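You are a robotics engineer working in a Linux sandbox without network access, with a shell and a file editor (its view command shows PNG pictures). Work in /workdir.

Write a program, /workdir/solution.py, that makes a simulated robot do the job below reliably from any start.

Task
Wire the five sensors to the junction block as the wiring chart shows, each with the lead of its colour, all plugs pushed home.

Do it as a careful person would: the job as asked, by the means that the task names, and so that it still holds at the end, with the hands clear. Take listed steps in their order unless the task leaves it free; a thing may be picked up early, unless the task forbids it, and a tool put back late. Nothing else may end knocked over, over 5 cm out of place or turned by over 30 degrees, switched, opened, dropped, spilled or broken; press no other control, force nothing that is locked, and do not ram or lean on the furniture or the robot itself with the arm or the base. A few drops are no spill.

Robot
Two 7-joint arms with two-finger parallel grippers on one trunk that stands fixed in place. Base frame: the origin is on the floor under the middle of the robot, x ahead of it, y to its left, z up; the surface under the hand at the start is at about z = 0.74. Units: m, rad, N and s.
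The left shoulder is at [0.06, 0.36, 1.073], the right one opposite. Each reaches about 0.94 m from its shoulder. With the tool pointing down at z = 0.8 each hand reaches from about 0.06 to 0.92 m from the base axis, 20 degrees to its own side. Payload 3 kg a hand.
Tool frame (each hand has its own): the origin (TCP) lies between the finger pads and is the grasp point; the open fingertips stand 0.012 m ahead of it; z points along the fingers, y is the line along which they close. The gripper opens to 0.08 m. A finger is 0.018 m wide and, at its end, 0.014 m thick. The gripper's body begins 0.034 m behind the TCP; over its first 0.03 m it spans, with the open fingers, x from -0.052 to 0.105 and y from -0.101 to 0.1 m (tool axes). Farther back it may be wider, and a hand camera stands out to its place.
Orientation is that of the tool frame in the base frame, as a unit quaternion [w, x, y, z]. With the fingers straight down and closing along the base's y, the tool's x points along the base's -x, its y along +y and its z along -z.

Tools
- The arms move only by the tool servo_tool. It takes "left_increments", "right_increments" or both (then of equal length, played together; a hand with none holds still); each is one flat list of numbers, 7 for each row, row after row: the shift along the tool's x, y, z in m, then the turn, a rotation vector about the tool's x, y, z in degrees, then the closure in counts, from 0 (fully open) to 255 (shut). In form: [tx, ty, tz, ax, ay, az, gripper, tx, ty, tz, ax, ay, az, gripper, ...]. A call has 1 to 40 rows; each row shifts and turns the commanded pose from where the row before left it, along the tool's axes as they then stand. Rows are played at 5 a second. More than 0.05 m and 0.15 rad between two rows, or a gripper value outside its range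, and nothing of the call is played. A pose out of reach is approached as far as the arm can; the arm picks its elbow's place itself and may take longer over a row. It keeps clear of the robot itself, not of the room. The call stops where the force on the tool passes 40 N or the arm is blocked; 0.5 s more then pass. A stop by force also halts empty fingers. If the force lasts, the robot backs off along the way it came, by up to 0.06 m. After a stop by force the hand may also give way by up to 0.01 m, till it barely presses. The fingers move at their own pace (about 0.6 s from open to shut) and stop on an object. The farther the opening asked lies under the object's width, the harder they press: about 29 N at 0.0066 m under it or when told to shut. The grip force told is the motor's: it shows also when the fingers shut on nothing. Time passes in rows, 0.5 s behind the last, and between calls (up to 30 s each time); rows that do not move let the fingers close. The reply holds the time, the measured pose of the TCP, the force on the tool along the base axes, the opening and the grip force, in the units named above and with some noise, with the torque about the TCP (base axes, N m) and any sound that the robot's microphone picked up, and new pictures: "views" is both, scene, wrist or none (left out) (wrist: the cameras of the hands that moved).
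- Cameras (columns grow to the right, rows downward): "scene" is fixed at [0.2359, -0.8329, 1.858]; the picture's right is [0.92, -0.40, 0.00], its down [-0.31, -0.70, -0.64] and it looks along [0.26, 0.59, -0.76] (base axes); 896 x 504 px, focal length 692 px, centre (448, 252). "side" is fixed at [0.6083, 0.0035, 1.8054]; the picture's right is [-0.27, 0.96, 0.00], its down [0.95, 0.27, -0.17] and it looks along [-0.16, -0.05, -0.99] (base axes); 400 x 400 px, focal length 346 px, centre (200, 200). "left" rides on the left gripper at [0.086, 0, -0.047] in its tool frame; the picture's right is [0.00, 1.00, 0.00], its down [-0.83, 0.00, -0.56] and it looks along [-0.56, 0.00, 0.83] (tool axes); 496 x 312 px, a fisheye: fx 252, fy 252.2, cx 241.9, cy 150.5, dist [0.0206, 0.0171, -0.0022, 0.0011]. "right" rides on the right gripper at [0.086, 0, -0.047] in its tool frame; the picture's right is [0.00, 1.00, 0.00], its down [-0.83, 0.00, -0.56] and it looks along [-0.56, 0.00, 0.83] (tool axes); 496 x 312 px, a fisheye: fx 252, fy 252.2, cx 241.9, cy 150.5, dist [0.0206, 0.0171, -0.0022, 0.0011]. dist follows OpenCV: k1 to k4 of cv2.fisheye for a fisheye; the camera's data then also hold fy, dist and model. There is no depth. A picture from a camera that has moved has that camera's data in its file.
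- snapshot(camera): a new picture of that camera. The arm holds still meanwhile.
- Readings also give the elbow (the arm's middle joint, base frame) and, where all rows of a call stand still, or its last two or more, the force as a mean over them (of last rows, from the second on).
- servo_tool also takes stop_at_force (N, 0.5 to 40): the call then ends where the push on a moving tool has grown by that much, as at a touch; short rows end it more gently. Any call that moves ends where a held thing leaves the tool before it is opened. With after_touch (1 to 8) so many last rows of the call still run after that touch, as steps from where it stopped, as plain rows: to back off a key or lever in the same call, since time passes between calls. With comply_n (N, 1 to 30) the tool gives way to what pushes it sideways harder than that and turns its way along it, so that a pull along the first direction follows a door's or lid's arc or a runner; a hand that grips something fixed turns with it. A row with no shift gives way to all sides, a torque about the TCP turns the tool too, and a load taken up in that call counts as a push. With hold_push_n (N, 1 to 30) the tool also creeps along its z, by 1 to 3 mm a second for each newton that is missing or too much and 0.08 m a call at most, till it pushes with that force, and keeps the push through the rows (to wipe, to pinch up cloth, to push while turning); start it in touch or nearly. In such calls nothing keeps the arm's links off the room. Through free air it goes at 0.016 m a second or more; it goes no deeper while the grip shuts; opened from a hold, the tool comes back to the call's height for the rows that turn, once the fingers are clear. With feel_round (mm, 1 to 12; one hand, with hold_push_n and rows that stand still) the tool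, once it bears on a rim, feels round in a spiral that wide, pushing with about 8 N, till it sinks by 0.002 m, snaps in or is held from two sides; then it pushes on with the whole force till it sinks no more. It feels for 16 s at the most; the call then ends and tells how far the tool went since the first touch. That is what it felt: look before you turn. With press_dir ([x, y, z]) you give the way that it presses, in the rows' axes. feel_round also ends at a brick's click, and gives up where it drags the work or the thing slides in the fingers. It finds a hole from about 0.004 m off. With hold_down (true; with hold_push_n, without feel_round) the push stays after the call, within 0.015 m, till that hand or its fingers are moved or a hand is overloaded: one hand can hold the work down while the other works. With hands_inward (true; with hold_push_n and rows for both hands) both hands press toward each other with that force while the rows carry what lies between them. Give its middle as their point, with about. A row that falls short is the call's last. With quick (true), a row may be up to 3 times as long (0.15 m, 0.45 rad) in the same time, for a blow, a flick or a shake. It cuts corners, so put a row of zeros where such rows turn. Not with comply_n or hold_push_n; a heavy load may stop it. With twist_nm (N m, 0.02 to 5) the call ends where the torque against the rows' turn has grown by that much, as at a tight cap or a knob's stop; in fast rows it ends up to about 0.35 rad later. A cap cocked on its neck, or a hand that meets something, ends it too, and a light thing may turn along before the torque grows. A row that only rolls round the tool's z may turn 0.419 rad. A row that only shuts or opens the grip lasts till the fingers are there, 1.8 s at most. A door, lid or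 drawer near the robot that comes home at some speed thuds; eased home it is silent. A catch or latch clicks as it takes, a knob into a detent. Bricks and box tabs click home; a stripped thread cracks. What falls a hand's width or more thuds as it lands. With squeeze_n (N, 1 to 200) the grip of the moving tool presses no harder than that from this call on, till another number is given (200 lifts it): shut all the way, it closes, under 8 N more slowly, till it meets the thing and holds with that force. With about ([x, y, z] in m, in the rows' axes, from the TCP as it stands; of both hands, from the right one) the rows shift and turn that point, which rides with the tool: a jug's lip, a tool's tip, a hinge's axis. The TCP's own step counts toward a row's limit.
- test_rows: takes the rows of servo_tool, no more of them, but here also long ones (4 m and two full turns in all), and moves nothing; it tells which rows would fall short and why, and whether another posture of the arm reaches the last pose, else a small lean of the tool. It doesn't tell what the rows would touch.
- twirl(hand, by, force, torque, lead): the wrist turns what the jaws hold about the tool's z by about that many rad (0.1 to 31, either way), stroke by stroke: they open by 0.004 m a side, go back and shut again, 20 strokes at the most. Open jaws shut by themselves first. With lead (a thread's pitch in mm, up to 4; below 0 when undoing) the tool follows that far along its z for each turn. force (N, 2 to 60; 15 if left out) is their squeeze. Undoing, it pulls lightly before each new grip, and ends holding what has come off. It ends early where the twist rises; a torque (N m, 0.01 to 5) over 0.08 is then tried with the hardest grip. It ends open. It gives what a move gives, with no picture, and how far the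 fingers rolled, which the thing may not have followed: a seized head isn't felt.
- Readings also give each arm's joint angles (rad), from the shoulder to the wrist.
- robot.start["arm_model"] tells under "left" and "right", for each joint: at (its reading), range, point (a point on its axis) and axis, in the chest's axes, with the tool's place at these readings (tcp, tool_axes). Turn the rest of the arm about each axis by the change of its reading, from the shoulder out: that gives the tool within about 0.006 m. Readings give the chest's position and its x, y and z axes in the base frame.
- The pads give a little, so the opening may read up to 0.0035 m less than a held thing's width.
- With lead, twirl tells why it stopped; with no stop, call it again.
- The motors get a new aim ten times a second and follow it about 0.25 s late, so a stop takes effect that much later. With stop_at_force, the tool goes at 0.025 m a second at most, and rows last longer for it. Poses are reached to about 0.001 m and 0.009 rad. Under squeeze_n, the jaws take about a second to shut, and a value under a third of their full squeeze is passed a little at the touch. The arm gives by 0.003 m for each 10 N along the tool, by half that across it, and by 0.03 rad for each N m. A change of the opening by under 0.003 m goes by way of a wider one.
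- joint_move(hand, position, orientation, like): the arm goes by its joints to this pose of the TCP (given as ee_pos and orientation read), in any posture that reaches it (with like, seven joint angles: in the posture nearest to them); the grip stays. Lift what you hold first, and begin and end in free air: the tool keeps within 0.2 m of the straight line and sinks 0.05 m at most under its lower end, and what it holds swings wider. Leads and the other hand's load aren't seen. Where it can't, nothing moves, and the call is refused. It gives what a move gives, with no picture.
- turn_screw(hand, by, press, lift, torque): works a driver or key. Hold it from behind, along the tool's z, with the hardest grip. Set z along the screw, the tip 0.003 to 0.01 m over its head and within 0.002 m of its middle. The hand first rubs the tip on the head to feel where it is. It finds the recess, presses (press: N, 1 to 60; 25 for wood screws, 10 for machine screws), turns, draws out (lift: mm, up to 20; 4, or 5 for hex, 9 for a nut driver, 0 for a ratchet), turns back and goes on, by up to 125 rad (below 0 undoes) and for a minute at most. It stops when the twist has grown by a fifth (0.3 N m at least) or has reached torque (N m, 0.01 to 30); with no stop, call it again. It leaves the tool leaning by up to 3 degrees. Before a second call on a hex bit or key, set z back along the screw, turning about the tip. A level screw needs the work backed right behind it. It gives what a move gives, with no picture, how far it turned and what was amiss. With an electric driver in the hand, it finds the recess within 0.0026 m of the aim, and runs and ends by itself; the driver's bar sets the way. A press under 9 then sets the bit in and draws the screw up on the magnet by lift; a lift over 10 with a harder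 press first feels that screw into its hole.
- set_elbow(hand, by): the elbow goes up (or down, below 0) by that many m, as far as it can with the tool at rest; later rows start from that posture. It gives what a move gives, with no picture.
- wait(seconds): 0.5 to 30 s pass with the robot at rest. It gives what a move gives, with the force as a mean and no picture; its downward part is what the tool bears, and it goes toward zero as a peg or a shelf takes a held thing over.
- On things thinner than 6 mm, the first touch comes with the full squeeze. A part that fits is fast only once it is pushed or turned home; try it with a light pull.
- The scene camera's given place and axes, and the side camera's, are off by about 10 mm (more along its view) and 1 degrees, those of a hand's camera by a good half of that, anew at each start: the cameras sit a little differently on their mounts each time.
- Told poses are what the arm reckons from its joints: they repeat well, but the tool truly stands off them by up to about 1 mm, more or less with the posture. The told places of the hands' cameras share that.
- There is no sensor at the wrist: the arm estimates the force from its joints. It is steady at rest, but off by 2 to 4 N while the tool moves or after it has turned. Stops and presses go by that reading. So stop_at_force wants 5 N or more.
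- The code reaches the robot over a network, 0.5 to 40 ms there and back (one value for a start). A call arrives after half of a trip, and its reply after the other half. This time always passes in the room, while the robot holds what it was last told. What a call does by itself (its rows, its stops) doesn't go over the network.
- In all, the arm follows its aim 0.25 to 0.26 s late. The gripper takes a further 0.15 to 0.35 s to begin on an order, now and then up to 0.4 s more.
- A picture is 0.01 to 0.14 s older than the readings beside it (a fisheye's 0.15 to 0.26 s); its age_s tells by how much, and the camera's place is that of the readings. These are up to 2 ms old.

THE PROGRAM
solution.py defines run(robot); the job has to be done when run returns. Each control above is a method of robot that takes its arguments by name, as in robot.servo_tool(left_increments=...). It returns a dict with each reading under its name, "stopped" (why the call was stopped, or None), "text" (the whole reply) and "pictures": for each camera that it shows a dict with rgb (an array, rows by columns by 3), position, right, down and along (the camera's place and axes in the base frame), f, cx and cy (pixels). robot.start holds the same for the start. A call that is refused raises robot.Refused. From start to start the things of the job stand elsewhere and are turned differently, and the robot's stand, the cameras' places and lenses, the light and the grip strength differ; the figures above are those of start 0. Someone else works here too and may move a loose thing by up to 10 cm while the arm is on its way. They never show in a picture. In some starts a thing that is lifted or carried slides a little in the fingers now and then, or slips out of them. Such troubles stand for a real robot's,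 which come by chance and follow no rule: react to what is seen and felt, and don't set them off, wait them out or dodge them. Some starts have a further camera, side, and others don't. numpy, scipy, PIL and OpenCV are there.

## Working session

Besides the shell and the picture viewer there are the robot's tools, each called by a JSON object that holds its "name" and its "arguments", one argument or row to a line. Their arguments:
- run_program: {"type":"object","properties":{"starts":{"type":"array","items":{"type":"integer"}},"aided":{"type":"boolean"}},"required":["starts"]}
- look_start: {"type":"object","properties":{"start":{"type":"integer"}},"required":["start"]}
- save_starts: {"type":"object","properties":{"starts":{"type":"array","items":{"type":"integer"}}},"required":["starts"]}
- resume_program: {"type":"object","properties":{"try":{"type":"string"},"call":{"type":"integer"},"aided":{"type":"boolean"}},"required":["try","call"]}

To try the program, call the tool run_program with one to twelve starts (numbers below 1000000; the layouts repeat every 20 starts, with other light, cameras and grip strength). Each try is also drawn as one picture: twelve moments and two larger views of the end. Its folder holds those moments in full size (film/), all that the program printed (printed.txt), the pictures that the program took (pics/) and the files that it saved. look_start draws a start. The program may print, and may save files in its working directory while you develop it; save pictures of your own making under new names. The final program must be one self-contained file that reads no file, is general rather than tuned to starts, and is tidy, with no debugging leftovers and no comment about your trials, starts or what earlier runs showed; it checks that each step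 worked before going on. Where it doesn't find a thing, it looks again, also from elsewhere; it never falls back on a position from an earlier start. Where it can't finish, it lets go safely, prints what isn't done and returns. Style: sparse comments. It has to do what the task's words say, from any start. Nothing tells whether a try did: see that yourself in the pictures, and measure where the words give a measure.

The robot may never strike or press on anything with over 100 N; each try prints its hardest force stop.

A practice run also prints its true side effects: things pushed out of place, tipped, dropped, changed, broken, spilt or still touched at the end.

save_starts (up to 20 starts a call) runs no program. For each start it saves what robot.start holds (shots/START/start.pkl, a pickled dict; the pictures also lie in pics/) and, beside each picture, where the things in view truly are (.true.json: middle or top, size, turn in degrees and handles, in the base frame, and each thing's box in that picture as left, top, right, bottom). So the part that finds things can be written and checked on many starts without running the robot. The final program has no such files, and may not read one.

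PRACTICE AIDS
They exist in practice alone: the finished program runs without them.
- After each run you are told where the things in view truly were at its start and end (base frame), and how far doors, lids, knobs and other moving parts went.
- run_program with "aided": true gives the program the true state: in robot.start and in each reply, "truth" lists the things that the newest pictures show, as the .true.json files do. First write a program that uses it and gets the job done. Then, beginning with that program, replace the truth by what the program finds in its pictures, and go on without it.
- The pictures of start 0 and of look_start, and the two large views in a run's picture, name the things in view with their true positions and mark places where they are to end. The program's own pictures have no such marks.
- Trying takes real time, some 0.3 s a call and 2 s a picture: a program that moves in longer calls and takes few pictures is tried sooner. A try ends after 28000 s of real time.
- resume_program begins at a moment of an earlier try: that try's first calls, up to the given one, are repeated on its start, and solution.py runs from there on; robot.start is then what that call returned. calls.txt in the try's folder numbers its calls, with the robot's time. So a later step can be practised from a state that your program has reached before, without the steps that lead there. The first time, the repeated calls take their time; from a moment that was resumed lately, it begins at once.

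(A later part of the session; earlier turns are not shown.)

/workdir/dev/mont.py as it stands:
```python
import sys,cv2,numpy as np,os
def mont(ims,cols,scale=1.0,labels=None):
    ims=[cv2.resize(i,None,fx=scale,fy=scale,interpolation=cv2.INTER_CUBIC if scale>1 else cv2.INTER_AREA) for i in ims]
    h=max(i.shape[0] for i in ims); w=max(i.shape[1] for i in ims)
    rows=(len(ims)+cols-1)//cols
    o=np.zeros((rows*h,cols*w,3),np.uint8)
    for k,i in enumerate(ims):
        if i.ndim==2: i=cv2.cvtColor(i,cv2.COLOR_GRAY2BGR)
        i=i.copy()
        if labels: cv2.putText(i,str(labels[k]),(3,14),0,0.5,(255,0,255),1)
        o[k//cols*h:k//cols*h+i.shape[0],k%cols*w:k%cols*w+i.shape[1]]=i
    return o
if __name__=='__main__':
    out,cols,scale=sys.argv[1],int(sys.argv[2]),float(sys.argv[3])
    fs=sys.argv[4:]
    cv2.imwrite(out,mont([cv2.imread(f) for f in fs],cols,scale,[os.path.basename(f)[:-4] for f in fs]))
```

```bash
cd /workdir/dev; cat parts/p7.py; cat hook.py dbg.py
```

```text
class Job:
    def __init__(self, robot):
        self.robot = robot
        self.reading = dict(robot.start)
        self.arms = {arm.side: arm for arm in (Arm(robot, hand, self.reading) for hand in ('right', 'left'))}
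        self.block, self.rail, self.chart = junction_block(), sensor_rail(), Chart()
        self.room = self.inks = None
        self.leads, self.tables = [], {}

    def taken(self):
        return [socket for lead in self.leads for socket in lead.taken()]

    # moving and looking

    def go(self, arm, *poses, **options):
        stop = arm.move(*poses, **options)
        if stop:
            raise Setback(f'a move of the {arm.hand} arm ended early: {stop}')

    def margin(self, poses):
        boxes = HAND + finger_boxes(OPEN)
        margin = self.room.clearance(poses, boxes)
        return np.minimum(margin, self.room.headroom(poses, boxes) + 0.025) if self.taken() else margin

    def travel(self, arm, goal, **options):
        """Go to a pose, by a way as high as it has to be."""
        start, goal = arm.commanded(), arm.unwound(goal)
        way = []
        for lift in np.arange(0, 0.3, 0.03) if self.room else ():
            level = min(start[2], goal[2]) + lift
            way = [shifted(pose, max(level - pose[2], 0) * UP) for pose in (start, goal)]
            if self.margin(np.linspace(*way, 16)).min() > 0.02:
                break
        self.go(arm, *way, goal, **options)

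    def park(self, arm):
        rest = np.array([0.42, 0.45 * arm.side, 1.08, 180, 0, 0])
        if length(arm.commanded()[:3] - rest[:3]) > 0.01:
            self.travel(arm, rest)

    def look(self, arm, target, distance, heading, pitch, roll=0):
        offsets = grid((0, 0.04, 0.08, 0.13), np.arange(-80, 81, 20), np.arange(-45, 16, 15), [0])
        poses = arm.unwound(viewpoint(target, distance + offsets[:, 0], offsets[:, 1:] + [heading, pitch, roll]))
        cost = length(offsets / [0.05, 30, 20, 1])
        cost += 3 * shortfall(self.room.ease(arm, poses), 0.25) + 12 * shortfall(self.margin(poses), 0.04)
        self.travel(arm, poses[np.argmin(cost)], rest=1)
        view = arm.look()
        return view if self.inks is None else paint(view, self.inks)

    def side_of(self, point):
        return 1 if (point - self.block.at([0, 0])) @ self.block.left > 0 else -1

    def scan(self, target, distance):
        arm = self.arms[self.side_of(target)]
        self.park(self.arms[-arm.side])
        arm.closure = 0
        return [self.look(arm, target, distance, self.room.heading + 180 + 60 * arm.side, pitch, roll * arm.side)
                for pitch, roll in ((15, -17), (15, 17), (42, 0))]

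    # the survey

    def survey(self):
        block, rail, chart, arm = self.block, self.rail, self.chart, self.arms[-1]
        self.park(self.arms[1])
        self.travel(arm, viewpoint(np.array([0.6, 0, 0.76]), 0.38, [180, 20, 0]), rest=1)
        block.find(arm.look(), [0.6, 0, 0], 0.25)
        facing = block.place[2] + 180
        poses = arm.unwound(viewpoint(block.at([0.25, 0]) + 0.06 * UP, 0.38, grid([facing], np.arange(-10, -31, -5), [0])))
        self.travel(arm, poses[np.argmax(np.minimum(arm.postures(poses)[1], 0.2))], rest=1)
        views = [arm.look()]
        rail.find(views[0], np.r_[block.at([0.16, 0])[:2], block.place[2]], 0.08)
        near = np.r_[rail.at([0.1, 0])[:2], rail.place[2]]
        chart.find(views[0], near)
        self.room = Room(block, rail, chart)
        middle = block.at([0.06, 0])
        sides = []
        for arm in self.arms.values():
            self.park(self.arms[-arm.side])
            views += [self.look(arm, *spot) for spot in (
                (block.at([0, 0]), 0.15, facing, 20), (rail.at([-0.02, 0]), 0.17, facing, 10),
                (middle, 0.24, facing - arm.side * 85, 0), (middle, 0.3, facing, -15),
                (middle, 0.24, facing + arm.side * 75, -10))]
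            sides.append(self.scan(block.at([0.02, 0.25 * arm.side]), 0.3))
        error = calibrate(views, [block, rail], {arm.hand: arm.mount for arm in self.arms.values()})
        for arm in self.arms.values():
            arm.aim = None
        value = chart.find(views[0], near)
        self.room = Room(block, rail, chart)
        self.inks = chart.inks(views[0])
        (sensors, a), (ports, b) = (match_tags(chart.tags(views[0], i), f, views) for i, f in enumerate((rail, block)))
        self.leads = [Lead(row, f'B{s + 1} to X{p + 1}', block.sockets()[p], rail.sockets()[s])
                      for row, (s, p) in enumerate(zip(sensors, ports))]
        debug('survey', self, error, value, a, b)
        for arm, side in zip(self.arms.values(), sides):
            for view in side:
                view.remount(arm.mount)
                paint(view, self.inks)
            for lead in self.leads:
                plugs, cable = lead.seen_in(side, self.room)
                if sum(plug.score for plug in plugs) > sum(plug.score for plug in lead.plugs):
                    lead.plugs, lead.cable = plugs, cable

    # the order of the leads

    def insertion_cost(self, lead, end, arm, before):
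        if (lead, end, arm) not in self.tables:
            way = Insertion(self.room, arm, held_as(GRIP_TILT), lead.sockets[end], end)
            self.tables[lead, end, arm] = way.base, {other: sum(map(way.crowding, other.sockets)) for other in self.leads}
        base, crowding = self.tables[lead, end, arm]
        return np.min(base + sum(crowding[other] for other in before if other is not lead))

    def choose(self):
        """The lead to go on with: the first of the order that leaves the hand the most room."""
        def total(order):
            return sum(min(self.insertion_cost(lead, end, arm, done + list(order[:i])) for arm in self.arms.values())
                       for i, lead in enumerate(order) for end in (0, 1))

        done = [lead for lead in self.leads if all(lead.seated)]
        left = [lead for lead in self.leads if not all(lead.seated) and lead.tries < 8]
        if not left:
            return None
        order = min(itertools.permutations(left), key=lambda order: total(order) - 1000 * any(order[0].seated))
        debug('order', [l.name[:2] for l in order], '%.1f' % total(order))
        return order[0]

    # handling a lead

    def locate(self, lead):
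        """Look where the lead was, then farther afield; notes what lies round it too."""
        block = self.block
        was = np.mean([plug.centre for plug in lead.plugs], 0) if lead.plugs else block.at([0, 0])
        side = self.side_of(was)
        places = [(was, 0.24)] + [(block.at([0.02, y * side]), 0.3) for y in (0.25, 0.01, -0.25)]
        best = (-1, None, None)
        for target, distance in places:
            for _ in range(2):
                views = self.scan(target, distance)
                plugs, cable = lead.seen_in(views, self.room)
                middle = np.mean([plug.centre for plug in plugs], 0) if plugs else target
                if length((middle - target)[:2]) < 0.09:
                    break
                target, distance = middle, 0.22
            best = max(best, (1000 * sum(plug.score for plug in plugs) + 0.1 * len(cable), views, (plugs, cable)), key=lambda b: b[0])
            if plugs:
                break
        _, views, (lead.plugs, lead.cable) = best
        debug('plugs', lead, lead.plugs)
        around = [other.seen_in(views, self.room) if other is not lead else (lead.plugs, lead.cable) for other in self.leads]
        for other, (plugs, cable) in zip(self.leads, around):
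            if len(plugs) == other.seated.count(False):
                other.plugs, other.cable = plugs, cable
        return [plug for plugs, _ in around for plug in plugs], np.concatenate([cable for _, cable in around])

    def plan_grasp(self, lead, end):
        plugs, cables = self.locate(lead)
        plugs += [Plug(socket + SEAT * UP, -UP) for socket in self.taken()]
        wired = [other for other in self.leads if any(other.seated)]
        costs = {arm: self.insertion_cost(lead, end, arm, wired) for arm in self.arms.values()}
        handicaps = {arm: cost - min(costs.values()) for arm, cost in costs.items()}
        grasps = []
        for plug in lead.plugs:
            own = np.r_[lead.cable[cKDTree(plug.at(np.linspace(-0.04, TIP, 30))).query(lead.cable)[0] < 0.011],
                        cables[cKDTree(plug.at(np.linspace(0.012, TIP, 8))).query(cables)[0] < 0.008], [plug.centre]]
            clutter = Clutter(self.room, [other for other in plugs if other is not plug], cables)
            grasps += plug_grasps(clutter, plug, own, lead.sockets[end], handicaps)
        for grasp in grasps:
            grasp.cost += 5 * (not grasp.ready and not lead.taken())
        if min((grasp.cost for grasp in grasps), default=np.inf) > DETOUR:
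            grasps += cable_grasps(Clutter(self.room, plugs, cables), lead, self.arms.values())
        grasps.sort(key=lambda grasp: grasp.cost)
        debug('grasps', grasps[:1] + [g for g in grasps if g.ready][:1])
        if not grasps or grasps[0].cost > HOPELESS:
            raise Setback(f'lead {lead.name} is out of sight or out of reach')
        return grasps[0]

    def pick(self, lead, grasp):
        arm, held, pose = grasp.arm, grasp.held, grasp.pose
        self.park(self.arms[-arm.side])
        arm.closure = round(255 * (1 - grasp.gap / OPEN))
        self.travel(arm, shifted(pose, 0.04 * UP), rest=1)
        if not grasp.slack:
            view = paint(arm.look(), self.inks)

            def score(x):
                return outline_score([view], lead.colour, held.centre + np.c_[x[:, :2], 0 * x[:, 0]],
                                     spin(UP, np.radians(x[:, 2])) @ held.axis, 0.001)
            change, value = climb(score, [0, 0, 0], (0.001, 0.001, 2), 3)
            debug('recheck', change, '%.2f' % value)
            if value < 0.6 * held.score or length(change[:2]) > 0.004:
                raise Setback(f'lead {lead.name} has moved')
            pose = pose + [change[0], change[1], 0, change[2], 0, 0]
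        self.go(arm, shifted(pose, 0.018 * UP))
        stop = arm.move(pose, speed=0.015, stop_at_force=7)
        if stop:
            debug('down', arm, pose, stop)
        if stop and arm.pose[2] > pose[2] + 0.003:
            raise Setback('the hand met something on its way down')
        arm.jaws(0, 3)
        debug('closed', arm)
        self.check_hold(grasp)
        self.go(arm, shifted(arm.commanded(), 0.04 * UP), speed=0.08)

    def check_hold(self, grasp):
        low, high = (0.0008, 0.006) if grasp.slack else (0.0105, 0.0145)
        if not low < grasp.arm.gap < high:
            raise Setback(f'the {grasp.arm.hand} hand has lost its hold')

    def set_aside(self, lead, grasp, side):
        """Lay what the hand holds where there is the most room to take a plug."""
        arm, room, block = grasp.arm, self.room, self.block
        others = np.concatenate([other.cable for other in self.leads if other is not lead] + [[room.edges[0]]])
        flip = 180 * round((grasp.pose[3] - bearing(grasp.held.axis)) / 180)
        if lead.taken():
            turns = np.arange(50, 111, 5.0)
            outward = room.heading + np.r_[turns, -turns]
            axes = toward(outward)
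            plugs = lead.taken()[0] + 0.26 * axes
            spots, headings, widths = plugs - min(grasp.slack, 0.08) * axes, outward + flip, (-0.02, 0, 0.02)
            penalty = 3 * shortfall(np.abs((plugs - block.at([0, 0])) @ block.left), 0.3)
        else:
            x, y, turns = grid(np.arange(-0.08, 0.17, 0.02), (0.2, 0.24, 0.28, 0.32), (-15, 0, 15)).T
            plugs, axes = block.at(np.c_[x, y * side]), toward(room.heading - 90 * side + turns)
            bend = grasp.slack > 0
            spots, headings, widths = plugs - 0.19 * bend * axes, bearing(axes) + flip, (-0.045, -0.02, 0.02, 0.045)
            if bend:
                headings = room.heading + 180 + turns
            penalty = 10 * np.abs(y - 0.24) + np.abs(turns) / 30 + 5 * np.abs(x)
        area = plugs[:, None] + grid((0.03, 0, -0.04, -0.08), widths) @ np.stack([axes, np.cross(UP, axes)], 1)
        area[..., 2] = room.floor + RADIUS
        pitch = 0 if grasp.slack else np.clip(grasp.pose[4] - np.cos(np.radians(flip)) * np.degrees(np.arcsin(grasp.held.axis[2])), -25, GRIP_TILT)
        poses = np.c_[spots, headings, np.tile([pitch, 0], (len(spots), 1))]
        poses[:, 2] = room.floor + 0.003 - lowest(poses, finger_boxes(0))
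        poses = arm.unwound(poses)
        cost = (penalty + 8 * shortfall(cKDTree(others).query(area)[0], 0.04).mean(1)
                + 8 * shortfall(room.distance(area), 0.03).max(1) + 12 * shortfall(room.ease(arm, poses), 0.2) ** 2
                + 20 * shortfall(room.clearance(poses, HAND, bench=False), 0.03)
                + 60 * np.maximum((block.at([-0.07, 0]) - area) @ block.ahead, 0).max(1)
                + 4 * length(poses[:, :2] - grasp.pose[:2]) + np.abs(poses[:, 3] - grasp.pose[3]) / 200)
        best = np.argmin(cost)
        pose, start = poses[best], arm.commanded()
        dangling = max(grasp.slack - 0.04, 0)
        over = shifted(pose, 0.6 * min(dangling, 0.16) * axes[best] + (dangling + 0.06) * UP)
        crossing = self.side_of(start[:3]) != self.side_of(pose[:3]) or self.room.headroom(start[None], HAND)[0] < 0
        level = max(over[2] + 0.09 * crossing, start[2])
        debug('aside', pose, cost[best], level)
        self.go(arm, *(shifted(p, (level - p[2]) * UP) for p in (start, over)), over, speed=0.12)
        self.check_hold(grasp)
        lead.plugs = [Plug(plugs[best], axes[best])]
        self.go(arm, shifted(pose, 0.02 * UP), speed=0.08)
        arm.move(pose, speed=0.02, stop_at_force=6)
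        self.let_go(arm)

    def let_go(self, arm):
        arm.jaws(LOOSE, 2)
        arm.move(shifted(arm.commanded(), 0.06 * UP - 0.03 * axes_of(arm.pose)[:, 2]), speed=0.08)

    def inspect(self, lead, grasp):
        """Show the held plug to the other hand's camera; returns it in tool axes."""
        arm = grasp.arm
        other, facing = self.arms[-arm.side], self.room.heading + 180
        spot = self.block.at([-0.075, 0.08 * self.side_of(grasp.pose[:3])]) + 0.12 * UP
        start = arm.commanded()
        self.go(arm, shifted(start, max(spot[2] - 0.03 - start[2], 0) * UP), arm.unwound(np.r_[spot, facing, -10, 30 * arm.side]), speed=0.12)
        self.check_hold(grasp)
        self.go(other, other.unwound(pose_with(CAMERA_AT, spot - 0.19 * toward(self.room.heading + 90 * arm.side, 38),
                                     [facing, 18, 45 * other.side])), rest=1)
        self.check_hold(grasp)
        view, pose = paint(other.look(), self.inks), arm.pose
        view.hide(finger_boxes(arm.gap), pose[:3], axes_of(pose), 3)
        held = fit_held(view, lead.colour, pose)
        debug('held', lead, arm, held)
        self.park(other)
        return held

    def insert(self, grasp, held, socket, end):
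        arm = grasp.arm
        way = Insertion(self.room, arm, held, socket, end)
        cost = way.base + sum(map(way.crowding, self.taken()))
        home = way.poses[np.argmin(cost)]
        debug('insertion', home[3:], '%.1f' % cost.min())
        if cost.min() > HOPELESS:
            return False
        back = -axes_of(home)[:, 2]
        away = shifted(home, 0.08 * back + 0.05 * UP)
        self.go(arm, away, shifted(home, 0.03 * UP), speed=0.12)
        self.check_hold(grasp)
        stop = arm.move(shifted(home, 0.013 * UP), speed=0.025, stop_at_force=8)
        debug('hover', arm, home, socket, stop)
        stop = stop or arm.move(shifted(home, 0.003 * UP), speed=0.008, stop_at_force=10)
        debug('entered', arm, home, stop)
        snapped = False
        if arm.pose[2] < home[2] + 0.0075:
            for depth in (0.004, 0.007, 0.010):
                stop = arm.move(shifted(home, -depth * UP), speed=0.008, stop_at_force=25)
                snapped = 'snap' in self.reading['text']
                debug('pushed', arm, home, stop)
                if snapped or stop:
                    break
        if not snapped:
            self.go(arm, shifted(home, 0.03 * UP), away, speed=0.08)
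            return False
        self.go(arm, np.r_[home[:2], arm.pose[2], home[3:]], speed=0.03)
        arm.jaws(LOOSE, 2)
        self.go(arm, shifted(home, 0.05 * back + 0.003 * UP), away, speed=0.08)
        return True

    def advance(self, lead):
        """Get one plug of a lead into its socket, or else the lead to a better place."""
        end = lead.seated.index(False)
        grasp = self.plan_grasp(lead, end)
        self.pick(lead, grasp)
        socket = lead.sockets[end]
        for _ in range(2 * grasp.ready):
            if self.insert(grasp, self.inspect(lead, grasp), socket, end):
                lead.seated[end] = True
                trail = np.mean([plug.centre for plug in lead.plugs], 0) - socket
                lead.plugs = [Plug(socket + trail * min(1, 0.22 / length(trail)), unit(trail))]
                return
        self.set_aside(lead, grasp, self.side_of(grasp.pose[:3]))

    def work(self):
        self.survey()
        while lead := self.choose():
            lead.tries += 1
            try:
                self.advance(lead)
            except Setback as why:
                print(why)
                debug('setback', self, lead)
                for arm in self.arms.values():
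                    if arm.closure and arm.pose[2] < 1:
                        self.let_go(arm)
        debug('end', self)
        for arm in self.arms.values():
            self.park(arm)


def run(robot):
    Job(robot).work()


# ---- development recorder
import pickle as _pk
_log = open('log.pkl', 'wb')
_txt = open('out.txt', 'w')
import builtins as _b
def print(*a, **k): _b.print(" ".join(map(str, a)).replace("array", "").replace("np.float64", ""), file=_txt, flush=True)
def note(kind, **kw):
    _pk.dump(dict(kind=kind, **kw), _log); _log.flush()
class _Rec:
    def __init__(s, r): s.r = r; s.start = r.start; s.Refused = r.Refused; s.n = 0; s.last = {}; s.truth = None; s.pic = 0
    def __getattr__(s, name):
        f = getattr(s.r, name)
        def g(**kw):
            out = f(**kw); s.n += 1
            if 'time' in out: s.last = {k: v for k, v in out.items() if k not in ('pictures', 'truth', 'text')}
            if out.get('truth'): s.truth = out['truth']
            extra = [l for l in out['text'].split('\n') if not l.startswith(('left', 'right', 'chest', 'time', 'taken'))]
            if extra: print('   [%d t=%.0f]' % (s.n, s.last.get('time', 0)), ' | '.join(extra)[:170])
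            note('call', n=s.n, name=name, kw={k: (len(v) // 7 if k.endswith('increments') else v) for k, v in kw.items()}, out={k: v for k, v in out.items() if k != 'text'}, extra=extra, last=s.last)
            return out
        return g
_run = run
def run(robot):
    global REC
    np.set_printoptions(suppress=True, precision=4, linewidth=200)
    note('start', start={k: v for k, v in robot.start.items() if k != 'pictures'})
    REC = _Rec(robot)
    _run(REC)
NAMES = ['yellow', 'orange', 'green', 'purple', 'black']
def _true(colour, fresh=False):
    if fresh and REC.truth: REC.snapshot(camera='scene')
    return np.array([x['centre'] for x in (REC.truth or []) if x['name'] == NAMES[colour] + ' plug']).reshape(-1, 3)
def _mm(v): return np.round(np.asarray(v) * 1000, 1)
def _loc(p): return _mm((p - _JOB.block.at([0, 0]) + 0.032 * UP) @ spin(UP, np.radians(_JOB.block.place[2]))).round()
def _err(p, T): return _mm(p - T[np.argmin(length(T - p))]) if len(T) else ''
def debug(kind, *a):
    global _JOB, _LEAD
    t = '%d t=%.0f' % (REC.n, REC.last.get('time', 0))
    if kind == 'survey':
        _JOB = j = a[0]
        print(t, 'survey', np.round(a[1:], 2), j.block.place, j.block.floor, [l.name for l in j.leads], [_mm(x.mount[6:]) for x in j.arms.values()])
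        note('cal', mounts={x.hand: x.mount for x in j.arms.values()}, block=j.block.place, rail=j.rail.place, floor=j.block.floor, chart=j.chart.place, inks=j.inks)
    elif kind == 'plugs':
        _LEAD = a[0]
        print(t, '== plugs', NAMES[a[0].colour], a[0].seated, *[('%.2f' % p.score, _loc(p.centre), 'dip %.0f' % -np.degrees(np.arcsin(p.axis[2])), _err(p.centre, _true(a[0].colour))) for p in a[1]])
    elif kind == 'grasps':
        print(t, 'grasps', *['%s %s cost %.1f along %.0f gap %.0f ang %s |' % (g.arm.hand, 'ready' if g.ready else 'CABLE %.2f' % g.slack if g.slack else 'MOVE', g.cost, 1000 * (g.pose[:3] - g.held.centre) @ g.held.axis, 1000 * g.gap, np.round([g.pose[3], wrap(g.pose[3] - bearing(g.held.axis)), g.pose[4]])) for g in a[0]])
    elif kind in ('down', 'entered', 'pushed'):
        print(t, kind, _mm((a[0].pose - a[1])[:3]), a[0].read('force'), a[2])
    elif kind == 'closed': print(t, kind, _mm(a[0].gap), a[0].read('grip_force'))
    elif kind == 'hang':
        T = _true(a[0].colour, True); p = a[1].pose
        print(t, kind, _loc(p[:3]), *_mm((T - p[:3]) @ spin(UP, np.radians(p[3]))).round())
    elif kind == 'held':
        p = a[1].pose; R = axes_of(p); h = a[2]; T = (_true(a[0].colour) - p[:3]) @ R
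        print(t, kind, '%.2f' % h.score, 'along %.1f under %.1f tilt %.1f' % (-1000 * h.centre @ h.axis, 1000 * h.centre @ np.cross(h.axis, [0, 1, 0]), np.degrees(np.arctan2(h.axis[2], h.axis[0]))), _err(h.centre, T), _mm(a[1].gap))
        note('held', n=REC.n, colour=a[0].colour, pose=p, gap=a[1].gap, centre=h.centre, axis=h.axis, score=h.score)
    elif kind == 'hover':
        T = _true(_LEAD.colour, True); want = a[2] + SEAT * UP + (a[0].pose - a[1])[:3]
        tilt = [x['tilt'] for x in (REC.truth or []) if x['name'].endswith('plug') and length(x['centre'] - want) < 0.02]
        print(t, kind, _err(want, T), tilt, a[3])
    elif kind == 'setback':
        print(t, 'SETBACK', NAMES[a[1].colour], *[_loc(q) for q in _true(a[1].colour, True)], 'hands', *[(_loc(x.pose[:3]), _mm(x.gap)) for x in a[0].arms.values()])
    elif kind == 'aside': print(t, kind, _loc(a[0][:3]), a[0][3:].round(), '%.1f level %.2f' % (a[1], a[2] - 0.74))
    elif kind == 'end':
        j = a[0]; j.park(j.arms[1]); j.arms[-1].closure = 0; j.look(j.arms[-1], j.block.at([0.05, 0]), 0.3, 180, 10)
        _b.print(t, 'seated', sum(sum(l.seated) for l in a[0].leads), 'setbacks', [l.setbacks for l in a[0].leads]); print(t, 'END', [l.seated for l in a[0].leads])
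    else: print(t, kind, *a)
```

View /workdir/start0/pics/000_scene.png

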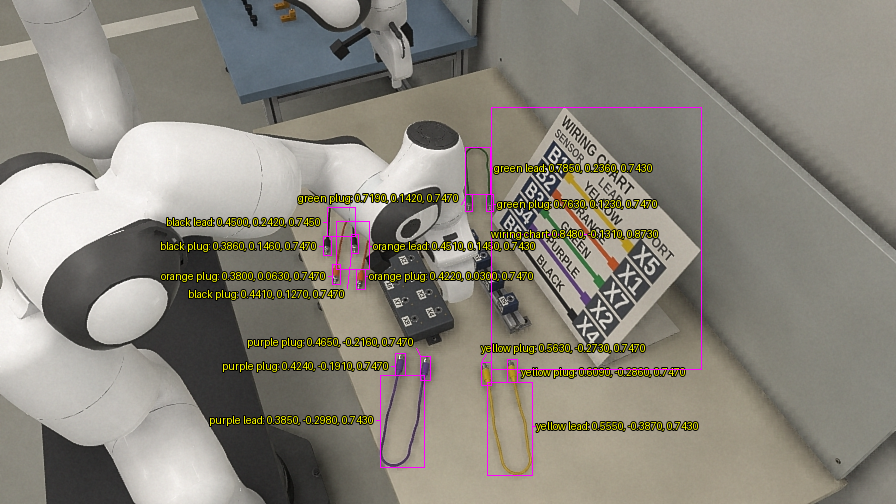

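```bash
cd /workdir; ls; ls runs runs/011_start0; cat dev/o.sh dev/show.py dev/lg.py; sh dev/o.sh 011_start0 200 | head -150
```

```text
dev
pics
runs
shots
solution.py
start0
v
runs:
002_start0
003_start0
004_start0
005_start0
006_start1
006_start5
007_start11
007_start19
007_start5
007_start7
008_start0
009_start0
010_start0
011_start0
011_start1

runs/011_start0:
calls.txt
film
film.png
log.pkl
out.txt
pics
printed.txt
solution.py
grep -v -e recheck -e closed -e 'heard: snap' -e entered -e order -e 'stopped in row' -e survey /workdir/runs/$1/out.txt | sed -e 's/  */ /g; s/\[ /[/g; s/(\[/[/g; s/\])/]/g; s/\. / /g; s/\.\]/]/g' | cut -c1-${2:-150}
from lg import *
run=sys.argv[1]; log=load(run); want=[int(a) for a in sys.argv[2:]]
S={e['n']:e for e in log if e['kind']=='call' and e['name']=='snapshot'}
if not want: print([(n,e['kw']['camera'][:2]) for n,e in S.items()]); sys.exit()
ims=[];lab=[]
for w in want:
    n=max(k for k in S if k<=w); e=S[n]; c=e['kw']['camera']; im=np.asarray(e['out']['pictures'][c]['rgb'])[:,:,::-1].astype(np.uint8)
    if c=='scene':
        p=e['out']['pictures'][c]; cal=[x for x in log if x['kind']=='cal'][0]; d=np.r_[cal['block'][:2],0.82]-p['position']
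        u,v=[int(p['f']*(d@p[k])/(d@p['along'])+p[o]) for k,o in (('right','cx'),('down','cy'))]
        im=cv2.resize(cv2.getRectSubPix(np.ascontiguousarray(im),(372,234),(u,v)),(496,312),interpolation=cv2.INTER_CUBIC)
    if c=='side': im=cv2.resize(im,(312,312))
    ims.append(np.ascontiguousarray(im)); lab.append('%d %s t=%.0f'%(n,c,e['last']['time']))
cv2.imwrite('../v/a.png',mont(ims,min(3,len(ims)) if len(ims)!=4 else 2,1.0 if len(ims)>2 else 1.5,lab))
import pickle,sys,glob,numpy as np,cv2
sys.path.insert(0,'/workdir/dev')
from mont import mont
import sol
from sol import *
np.set_printoptions(suppress=True, precision=4, linewidth=200)
def load(run):
    out=[]
    with open(f'/workdir/runs/{run}/log.pkl','rb') as f:
        while True:
            try: out.append(pickle.load(f))
            except (EOFError,pickle.UnpicklingError): return out
def views_of(log,mounts=None):
    vs=[]
    for e in log:
        if e['kind']=='call' and e['name']=='snapshot' and e['kw']['camera'] in('left','right'):
            h=e['kw']['camera']; v=View(e['out']['pictures'][h],h,np.array(e['last'][h+'_ee_pos']),e['last'][h+'_finger_gap'],mounts[h] if mounts else np.zeros(9))
            v.truth=e['out'].get('truth'); v.last=e['last']; v.n=e['n']; vs.append(v)
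    return vs
def bgr(v): return np.ascontiguousarray(v.rgb[:,:,::-1].astype(np.uint8))
def crop(v,p,half=28,k=5,layer=None,draw=True):
    c=v.project(p.centre); M=np.array([[k,0,half*k-k*c[0]],[0,k,half*k-k*c[1]]])
    src=bgr(v) if layer is None else cv2.cvtColor(np.clip(v.layers[layer][...,0]*200,0,255).astype(np.uint8),cv2.COLOR_GRAY2BGR)
    im=cv2.warpAffine(src,M,(int(2*half*k),)*2,flags=cv2.INTER_CUBIC)
    if draw:
        s=unit(p.centre-v.position); a=unit(np.cross(p.axis,s)); n=np.cross(p.axis,a); F=np.stack([p.axis,a,n,-n*np.sign(p.axis@s)])
        for o,col in ((sol.PAINTED,(255,0,255)),(sol.METAL,(255,255,0))):
            for q in v.project(p.centre+o[:,:4]@F): cv2.circle(im,tuple(np.round(M@np.r_[q,1]).astype(int)),1,col,-1)
    return im
NAMES=['yellow','orange','green','purple','black']
44 t=83 == plugs black [False, False] ('0.57', [-121., 195., 6], 'dip 0', [0.4, -0.8, -0.5])
44 t=83 grasps left ready cost 5.0 along -7 gap 21 ang [250 0 47] | left ready cost 5.0 along -7 gap 21 ang [250 0 47] |
53 t=102 held 0.48 along -6.4 under 8.5 tilt 45.9 [0.3 -0.1 -0.4] 13.0
54 t=105 insertion [169.9729 -44.125 0 ] 0.0
56 t=110 hover [-0.8 -0 0.5] [2] None
59 t=114 pushed [-0.1 0 -0.1] [-0.5 2.7 10.1] None
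68 t=128 == plugs black [True, False] ('0.42', [-66., 122., 14], 'dip 35', [-0.1, -1.8, 1.5])
68 t=128 grasps right ready cost 2.5 along -15 gap 21 ang [153 0 6] | right ready cost 2.5 along -15 gap 21 ang [153 0 6] |
78 t=152 held 0.51 along -13.1 under 10.5 tilt 30.5 [0.3 0.5 0.1] 12.5
79 t=155 insertion [244.9729 -59.5 0 ] 0.0
81 t=161 hover [0.4 -0.5 0.2] [0] None
84 t=165 pushed [-0 0.4 0.1] [2.1 1 10.3] None
93 t=182 == plugs purple [False, False] ('0.47', [-42., -166., 7], 'dip 1', [-0.2, 0.3, 0.2]) ('0.45', [-83., -141., 7], 'dip 2', [0.2, 0.4, 0.1])
93 t=182 grasps left ready cost 0.0 along -7 gap 30 ang [57 0 45] | left ready cost 0.0 along -7 gap 30 ang [57 0 45] |
a move of the left arm ended early: the arm fell short
95 t=193 SETBACK purple [-83 -141 7] [-42 -166 7] hands ([-87., -400., 340], (79.8)) ([-85., -128., 149], (30.2))
105 t=209 == plugs purple [False, False] ('0.48', [-83., -141., 7], 'dip 0', [0.2, 0.4, 0.2]) ('0.48', [-42., -166., 7], 'dip 0', [-0.1, -0 , -0.4])
105 t=209 grasps left ready cost 0.0 along -7 gap 30 ang [58 0 47] | left ready cost 0.0 along -7 gap 30 ang [58 0 47] |
115 t=235 held 0.34 along -7.9 under 8.6 tilt 46.6 [-0.2 -0.4 0.8] 12.7
116 t=237 insertion [174.9729 -43.375 0 ] 0.0
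118 t=242 hover [0.2 -0.7 0.1] [0] None
121 t=246 pushed [0.4 -0.5 -0.4] [-1.2 1.6 9.6] None
137 t=271 == plugs purple [True, False] ('0.44', [123., -153., 12], 'dip 19', [0.5, 0.1, 0.6])
137 t=271 grasps right CABLE 0.05 cost 11.1 along -1 gap 18 ang [325 0 0] | left ready cost 130.9 along -13 gap 21 ang [-23 15 16] |
142 t=288 aside [7 -184 15] [265 0 0] 1.5 level 0.18
153 t=309 == plugs purple [True, False] ('0.47', [16., -246., 7], 'dip 3', [-0.6, -0 , -0.9])
153 t=309 grasps left ready cost 1.2 along -11 gap 30 ang [-84 0 38] | left ready cost 1.2 along -11 gap 30 ang [-84 0 38] |
165 t=342 held 0.37 along -10.1 under 7.9 tilt 42.1 [-1 -0.6 -0.1] 13.0
166 t=345 insertion [114.9729 -47.875 0 ] 0.0
168 t=351 hover [0.1 -0.8 1 ] [1] None
171 t=355 pushed [-0 -0.5 0.6] [0.2 -1 8.8] None
180 t=369 == plugs green [False, False] ('0.46', [256., 173., 6], 'dip 0', [-0.4, 0.3, -0.6]) ('0.45', [211., 192., 6], 'dip -0', [-0.5, 0.4, -0.5])
180 t=369 grasps left ready cost 5.1 along -11 gap 30 ang [261 15 47] | left ready cost 5.1 along -11 gap 30 ang [261 15 47] |
189 t=388 held 0.42 along -11.7 under 7.9 tilt 48.1 [-0.8 0.3 -0.1] 13.0
190 t=391 insertion [169.9729 -41.875 0 ] 0.0
192 t=396 hover [0.2 -0 1.1] [2] None
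195 t=401 pushed [-0.8 -0.4 -0.3] [-0.8 2.3 9.5] None
204 t=415 == plugs green [True, False] ('0.45', [121., 157., 7], 'dip 0', [0.2, -0.2, -0.1])
204 t=415 grasps left ready cost 5.9 along -11 gap 30 ang [2 -15 41] | left ready cost 5.9 along -11 gap 30 ang [2 -15 41] |
a move of the left arm ended early: the arm fell short
205 t=420 SETBACK green [-25 -24 47] [121 157 7] hands ([-87., -400., 339], (79.8)) ([168., 179., 176], (30.4))
214 t=430 == plugs green [True, False] ('0.43', [121., 156., 7], 'dip 0', [-0.1, -0.6, 0.1])
214 t=430 grasps left ready cost 7.3 along -11 gap 30 ang [2 -15 41] | left ready cost 7.3 along -11 gap 30 ang [2 -15 41] |
223 t=457 held 0.32 along 5.4 under 14.5 tilt 50.4 [-11.6 0.2 -12.8] 13.0
224 t=461 insertion [69.9729 -39.625 0 ] 73.2
227 t=465 held 0.32 along 4.3 under 13.5 tilt 48.9 [-10 0.2 -12.2] 13.0
228 t=469 insertion [69.9729 -41.125 0 ] 70.4
228 t=469 aside [-25 -284 18] [-90 41 0] 2.8 level 0.17
247 t=510 == plugs green [True, False] ('0.44', [-18., -186., 6], 'dip 0', [0.1, 0.4, -0.6])
247 t=510 grasps right CABLE 0.04 cost 11.9 along -2 gap 18 ang [105 -180 30] | left ready cost 14.7 along -3 gap 30 ang [-60 0 29] |
the hand met something on its way down
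250 t=520 SETBACK green [-25 -24 47] [-21 -191 9] hands ([-42., -146., 19], (6.5)) ([-86., 498., 344], (26.0))
259 t=530 == plugs green [True, False] ('0.46', [-34., -194., 6], 'dip 0', [0.3, 0.5, -0.6])
259 t=530 grasps left ready cost 0.8 along -7 gap 30 ang [-67 0 35] | left ready cost 0.8 along -7 gap 30 ang [-67 0 35] |
269 t=561 held 0.32 along -2.0 under 3.9 tilt 24.1 [-4.7 -0.7 -10.4] 13.0
270 t=563 insertion [119.9729 -65.875 0 ] 14.6
272 t=570 hover [-4.7 6.2 8.5] [11] None
278 t=580 held 0.29 along 8.6 under 5.3 tilt 33.1 [-14.8 0.1 -15.3] 13.0
279 t=583 insertion [119.9729 -56.875 0 ] 235.2
279 t=583 aside [-25 -284 18] [-90 35 0] 0.8 level 0.15
a move of the left arm ended early: the arm fell short
280 t=588 SETBACK green [-25 -24 47] [-48 -174 138] hands ([-89., -400., 340], (79.6)) ([-51., -182., 151], (13.0))
 [282 t=589] heard: thud
290 t=604 == plugs green [True, False] ('0.46', [43., -153., 7], 'dip -4', [0.2, 0.6, -1.6])
290 t=604 grasps right MOVE cost 9.9 along -6 gap 30 ang [177 165 30] | left ready cost 12.5 along -10 gap 21 ang [12 0 33] |
lead B3 to X7 has moved
292 t=611 SETBACK green [-25 -24 47] [34 -143 8] hands ([36., -154., 55], (29.9)) ([-87., 500., 339], (26.0))
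301 t=623 == plugs green [True, False] ('0.41', [39., -139., 7], 'dip 0', [-1.1, 0.8, -0.6])
301 t=623 grasps left ready cost 17.6 along -7 gap 30 ang [26 15 29] | left ready cost 17.6 along -7 gap 30 ang [26 15 29] |
lead B3 to X7 has moved
304 t=635 SETBACK green [-25 -24 47] [72 -175 7] hands ([-89., -400., 340], (79.8)) ([33., -141., 55], (29.9))
314 t=652 == plugs green [True, False] ('0.42', [69., -154., 6], 'dip 0', [-0.2, -0.3, -0.6])
314 t=652 grasps left ready cost 11.4 along -11 gap 30 ang [48 15 29] | left ready cost 11.4 along -11 gap 30 ang [48 15 29] |
324 t=678 held 0.37 along 6.9 under 11.2 tilt 34.6 [-18.5 -0.3 -6.6] 13.0
325 t=680 insertion [119.9729 -55.375 0 ] 185.2
328 t=684 held 0.36 along 7.8 under 10.5 tilt 33.9 [-18.5 0.3 -8.1] 13.0
329 t=686 insertion [119.9729 -56.125 0 ] 210.1
329 t=686 aside [-25 -284 18] [-90 29 0] 1.6 level 0.15
a move of the left arm ended early: the arm fell short
330 t=691 SETBACK green [-25 -24 47] [-43 -180 140] hands ([-89., -400., 340], (79.8)) ([-48., -188., 151], (13.0))
339 t=705 == plugs orange [False, False] ('0.47', [-130., 108., 6], 'dip 0', [-0.5, -0.9, -0.4]) ('0.47', [-84., 79., 7], 'dip 0', [-0.4, -0.4, -0.1])
339 t=705 grasps right ready cost 1.5 along -7 gap 30 ang [259 15 47] | right ready cost 1.5 along -7 gap 30 ang [259 15 47] |
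349 t=731 held 0.42 along -5.4 under 9.6 tilt 30.9 [0.6 -0.5 -0.4] 12.7
350 t=734 insertion [159.9729 -59.125 0 ] 51.3
353 t=737 held 0.40 along -5.1 under 10.0 tilt 30.9 [-0 -0.6 -0.1] 12.5
354 t=740 insertion [159.9729 -59.125 0 ] 52.7
354 t=740 aside [-20 200 18] [285 47 0] 2.5 level 0.15
366 t=765 == plugs orange [False, False] ('0.48', [-58., 180., 6], 'dip 0', [-0.4, -0.5, -0.5]) ('0.47', [-24., 189., 7], 'dip 0', [-0.2, 0.1, 0.1])
366 t=765 grasps left ready cost 4.3 along -3 gap 30 ang [228 -15 47] | left ready cost 4.3 along -3 gap 30 ang [228 -15 47] |
375 t=784 held 0.38 along -4.9 under 8.2 tilt 43.2 [0.4 0.1 -0.3] 13.0
376 t=787 insertion [104.9729 -46.75 0 ] 1.7
378 t=793 hover [-0.1 0.9 0.3] [1] None
384 t=805 held 0.41 along -4.2 under 9.0 tilt 42.5 [-0.3 -0 -1.1] 13.0
385 t=809 insertion [104.9729 -47.5 0 ] 1.7
387 t=815 hover [0.2 0.3 0.6] [0] None
390 t=819 pushed [0 -0.4 0.1] [-3.4 0.5 11.8] None
399 t=836 == plugs orange [True, False] ('0.40', [-7., 131., 16], 'dip 34', [-0.2, -0.7, -0.4])
399 t=836 grasps left ready cost 8.6 along -3 gap 30 ang [95 0 7] | left ready cost 8.6 along -3 gap 30 ang [95 0 7] |
408 t=857 held 0.35 along -1.7 under 4.0 tilt 41.0 [-0.4 -0.5 -1.1] 13.3
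409 t=861 insertion [109.9729 -49 0 ] 0.0
411 t=867 hover [0 0.7 1.2] [0] None
414 t=871 pushed [0.1 -0.2 1.7] [-2.8 0.5 8.3] None
415 t=873 pushed [-0.1 -0.3 0.4] [-4.1 1.1 11.4] None
425 t=890 == plugs yellow [False, False] ('0.42', [102., -236., 7], 'dip 0', [-0.2, -0.1, 0.3]) ('0.41', [74., -230., 6], 'dip 0', [0.2, 0.1, -0.5])
425 t=890 grasps right CABLE 0.22 cost 8.0 along 0 gap 18 ang [275 0 0] | right ready cost 24.0 along -7 gap 21 ang [63 0 47] |
430 t=905 aside [-0 -430 15] [180 0 0] 0.7 level 0.26
447 t=936 == plugs yellow [False, False] ('0.41', [-55., -397., 7], 'dip 0', [-0.2, 0.4, -0.3]) ('0.33', [144., -352., 6], 'dip 0', [-0.2, 0.1, -0.4])
447 t=936 grasps right ready cost 0.0 along -7 gap 30 ang [207 0 47] | right ready cost 0.0 along -7 gap 30 ang [207 0 47] |
456 t=955 held 0.42 along -8.0 under 6.9 tilt 45.5 [-0.1 0.4 -0.6] 13.0
457 t=959 insertion [179.9729 -44.5 0 ] 0.0
459 t=964 hover [-0.6 0.4 0.4] [1] None
462 t=969 pushed [0.2 -0.2 -0.2] [-2.5 0.5 12.8] None
a move of the right arm ended early: the arm fell short
466 t=975 SETBACK yellow [3 -150 11] [-24 72 47] hands ([-60., 36., 169], (79.8)) ([-86., 500., 341], (26.3))
a move of the right arm ended early: the arm fell short
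468 t=976 SETBACK yellow [3 -150 11] [-24 72 47] hands ([-58., 30., 169], (79.8)) ([-86., 500., 341], (26.3))
a move of the right arm ended early: the arm fell short
470 t=978 SETBACK yellow [3 -150 11] [-24 72 47] hands ([-55., 25., 168], (79.8)) ([-86., 500., 341], (26.3))
a move of the right arm ended early: the arm fell short
472 t=979 SETBACK yellow [3 -150 11] [-24 72 47] hands ([-53., 19., 168], (79.8)) ([-86., 500., 341], (26.3))
a move of the right arm ended early: the arm fell short
474 t=980 SETBACK yellow [3 -150 11] [-24 72 47] hands ([-51., 14., 166], (79.8)) ([-86., 500., 341], (26.3))
a move of the right arm ended early: the arm fell short
476 t=981 SETBACK yellow [3 -150 11] [-24 72 47] hands ([-48., 9., 166], (79.8)) ([-86., 500., 342], (26.3))
```

```bash
cd /workdir; cat runs/011_start1/printed.txt | head -40; sh dev/o.sh 011_start1 170 | head -90; nproc; free -g
```

```text
Traceback (most recent call last):
  File "solution.py", line 1346, in run
    _run(REC)
    ~~~~^^^^^
  File "solution.py", line 1316, in run
    Job(robot).work()
    ~~~~~~~~~~~~~~~^^
  File "solution.py", line 1310, in work
    debug('end', self)
    ~~~~~^^^^^^^^^^^^^
  File "solution.py", line 1384, in debug
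    j = a[0]; j.park(j.arms[1]); j.arms[-1].closure = 0; j.look(j.arms[-1], j.block.at([0.05, 0]), 0.3, 180, 10)
                                                         ~~~~~~^^^^^^^^^^^^^^^^^^^^^^^^^^^^^^^^^^^^^^^^^^^^^^^^^
  File "solution.py", line 1023, in look
    self.travel(arm, poses[np.argmin(cost)], rest=1)
    ~~~~~~~~~~~^^^^^^^^^^^^^^^^^^^^^^^^^^^^^^^^^^^^^
  File "solution.py", line 1011, in travel
    self.go(arm, *way, goal, **options)
    ~~~~~~~^^^^^^^^^^^^^^^^^^^^^^^^^^^^
  File "solution.py", line 995, in go
    raise Setback(f'a move of the {arm.hand} arm ended early: {stop}')
<run_path>.Setback: a move of the right arm ended early: the arm fell short
44 t=80 == plugs black [False, False] ('0.44', [-50., 222., 6], 'dip 0', [0.8, 0.3, -0 ]) ('0.37', [-119., 214., 6], 'dip 0', [-0.3, -0.2, -0.1])
44 t=80 grasps left ready cost 4.7 along -11 gap 21 ang [272 0 47] | left ready cost 4.7 along -11 gap 21 ang [272 0 47] |
53 t=101 held 0.44 along -9.4 under 9.6 tilt 47.0 [-0 0.3 0 ] 12.7
54 t=105 insertion [169.9959 -43 0 ] 0.0
56 t=110 hover [0.2 0.2 0.2] [1] None
59 t=114 pushed [1.7 -0.5 1 ] [-0.8 0.7 8.4] None
60 t=115 pushed [1.8 -0.4 -0.8] [-2.5 2.9 12.7] None
69 t=129 == plugs black [True, False] ('0.42', [-56., 162., 12], 'dip 28', [0 , 0.4, -0.4])
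69 t=129 grasps right ready cost 8.6 along -14 gap 30 ang [155 15 20] | right ready cost 8.6 along -14 gap 30 ang [155 15 20] |
79 t=154 held 0.42 along -2.9 under 15.1 tilt 27.5 [-0.1 -0.3 0.4] 12.5
80 t=157 insertion [244.9959 -62.5 0 ] 0.5
82 t=164 hover [0.8 -0.4 -0.4] [5] None
88 t=176 held 0.46 along -3.7 under 15.1 tilt 27.9 [0.9 -1 0.7] 12.5
89 t=179 insertion [244.9959 -62.125 0 ] 0.0
91 t=185 hover [-0.2 -0.3 -0.2] [5] None
94 t=190 pushed [1 -0.5 -0.3] [0.9 -2.3 9.2] None
95 t=191 pushed [0.8 -0.6 -2.2] [1.1 -1.1 10.6] None
104 t=207 == plugs purple [False, False] ('0.39', [-67., -220., 6], 'dip 0', [-0 , -0.3, -1 ]) ('0.38', [-24., -196., 6], 'dip 0', [-0.2, -0.4, 0.1])
104 t=207 grasps right ready cost 0.0 along -7 gap 30 ang [128 0 47] | right ready cost 0.0 along -7 gap 30 ang [128 0 47] |
113 t=225 held 0.36 along -6.9 under 7.9 tilt 48.5 [0.5 -0.2 -0.4] 12.9
114 t=229 insertion [179.9959 -41.5 0 ] 0.0
116 t=234 hover [-0.7 0.2 0.2] [2] None
119 t=238 pushed [-0.1 -0.1 -1 ] [-1.9 -1.8 8.8] None
134 t=262 == plugs purple [True, False] ('0.36', [-92., -113., 8], 'dip 0', [-1.4, -0.4, -0.7])
134 t=262 grasps left ready cost 8.7 along -3 gap 30 ang [168 -15 29] | left ready cost 8.7 along -3 gap 30 ang [168 -15 29] |
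144 t=285 held 0.25 along -1.2 under 10.7 tilt 36.5 [-0.9 0.1 0 ] 12.9
145 t=288 insertion [114.9959 -53.5 0 ] 0.3
147 t=294 hover [-0.3 -1.2 0.9] [2] None
153 t=305 held 0.33 along -1.1 under 10.8 tilt 35.4 [-1.2 -0.3 0.1] 12.9
154 t=308 insertion [119.9959 -54.625 0 ] 0.5
156 t=314 hover [0.1 -0.8 0.3] [1] None
159 t=319 aside [48 283 18] [85 29 0] 2.4 level 0.17
170 t=341 == plugs purple [True, False] ('0.42', [46., 200., 13], 'dip 30', [-0.8, -0 , 0.3])
170 t=341 grasps left ready cost 1.5 along -14 gap 30 ang [45 0 5] | left ready cost 1.5 along -14 gap 30 ang [45 0 5] |
179 t=368 held 0.36 along -17.2 under 6.6 tilt 33.1 [-0.1 -0.3 0.1] 12.7
180 t=372 insertion [114.9959 -56.875 0 ] 0.1
182 t=378 hover [0.1 0.2 0.6] [1] None
185 t=382 pushed [-1 -0.3 3.7] [1.4 0.7 9.8] None
186 t=383 pushed [-0.8 -0.4 0.2] [1 1.1 8.7] None
195 t=399 == plugs green [False, False] ('0.40', [117., 268., 6], 'dip 0', [0.1, 0.4, -0 ]) ('0.39', [164., 258., 6], 'dip 0', [0.1, 0.9, -0 ])
195 t=399 grasps left ready cost 0.6 along -7 gap 30 ang [259 0 47] | left ready cost 0.6 along -7 gap 30 ang [259 0 47] |
204 t=418 held 0.35 along -4.6 under 9.7 tilt 48.5 [-0.4 -0.4 -0.2] 12.7
205 t=422 insertion [169.9959 -41.5 0 ] 0.0
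207 t=427 hover [0.9 -0.2 0.5] [2] None
213 t=437 held 0.34 along -4.1 under 9.5 tilt 48.1 [-1 0.1 -0.4] 12.7
214 t=441 insertion [169.9959 -41.875 0 ] 0.0
216 t=446 hover [0.3 0.2 1.2] [1] None
219 t=450 pushed [-0.5 -0.2 3.3] [1 0.6 10.5] None
220 t=451 pushed [-0.5 -0.4 -0.8] [3.5 0.3 7.5] None
229 t=467 == plugs green [True, False] ('0.38', [10., 117., 17], 'dip 36', [0.4, -0.1, 1.3])
229 t=467 grasps right CABLE 0.07 cost 18.6 along -4 gap 18 ang [384 0 -20] |
235 t=486 aside [-25 -216 15] [270 0 0] 2.0 level 0.19
264 t=536 == plugs green [True, False] ('0.37', [153., -216., 6], 'dip 0', [0.1, -0.2, -0 ])
264 t=536 grasps right CABLE 0.07 cost 13.1 along -1 gap 18 ang [338 0 30] |
a move of the right arm ended early: the arm fell short
265 t=540 SETBACK green [153 -216 6] [-25 -24 46] hands ([168., -318., 176], (17.7)) ([-188., 500., 340], (80.0))
271 t=551 SETBACK green [153 -216 6] [-25 -24 46] hands ([167., -246., 168], (80.0)) ([-187., 500., 340], (80.0))
 [273 t=552] stops so far: 1
a move of the right arm ended early: the arm fell short
273 t=552 SETBACK green [153 -216 6] [-25 -24 46] hands ([168., -242., 169], (80.0)) ([-187., 500., 340], (80.0))
 [275 t=553] stops so far: 1
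a move of the right arm ended early: the arm fell short
275 t=553 SETBACK green [153 -216 6] [-25 -24 46] hands ([168., -231., 171], (80.0)) ([-187., 500., 340], (80.0))
 [277 t=554] stops so far: 1
a move of the right arm ended early: the arm fell short
277 t=554 SETBACK green [153 -216 6] [-25 -24 46] hands ([168., -219., 175], (80.0)) ([-187., 500., 340], (80.0))
 [279 t=555] stops so far: 1
a move of the right arm ended early: the arm fell short
279 t=555 SETBACK green [153 -216 6] [-25 -24 46] hands ([167., -206., 178], (80.0)) ([-187., 500., 340], (80.0))
 [281 t=556] stops so far: 1
a move of the right arm ended early: the arm fell short
281 t=556 SETBACK orange [-118 145 6] [-69 121 6] hands ([167., -208., 179], (80.0)) ([-187., 500., 340], (80.0))
 [283 t=557] stops so far: 1
a move of the right arm ended early: the arm fell short
283 t=557 SETBACK orange [-118 145 6] [-69 121 6] hands ([166., -208., 180], (80.0)) ([-187., 500., 340], (80.0))
 [285 t=557] stops so far: 1
a move of the right arm ended early: the arm fell short
285 t=557 SETBACK orange [-118 145 6] [-69 121 6] hands ([166., -209., 181], (80.0)) ([-187., 500., 340], (80.0))
 [287 t=558] stops so far: 1
a move of the right arm ended early: the arm fell short
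287 t=558 SETBACK orange [-118 145 6] [-69 121 6] hands ([165., -210., 182], (80.0)) ([-187., 500., 340], (80.0))
 [289 t=559] stops so far: 1
a move of the right arm ended early: the arm fell short
289 t=559 SETBACK orange [-118 145 6] [-69 121 6] hands ([164., -211., 183], (80.0)) ([-187., 500., 340], (80.0))
 [291 t=560] stops so far: 1
a move of the right arm ended early: the arm fell short
291 t=560 SETBACK orange [-118 145 6] [-69 121 6] hands ([164., -212., 185], (80.0)) ([-187., 500., 340], (80.0))
 [293 t=561] stops so far: 1
a move of the right arm ended early: the arm fell short
293 t=561 SETBACK orange [-118 145 6] [-69 121 6] hands ([164., -213., 186], (80.0)) ([-187., 500., 340], (80.0))
2
               total        used        free      shared  buff/cache   available
Mem:               3           0           3           0           0           3
Swap:              0           0           0
```

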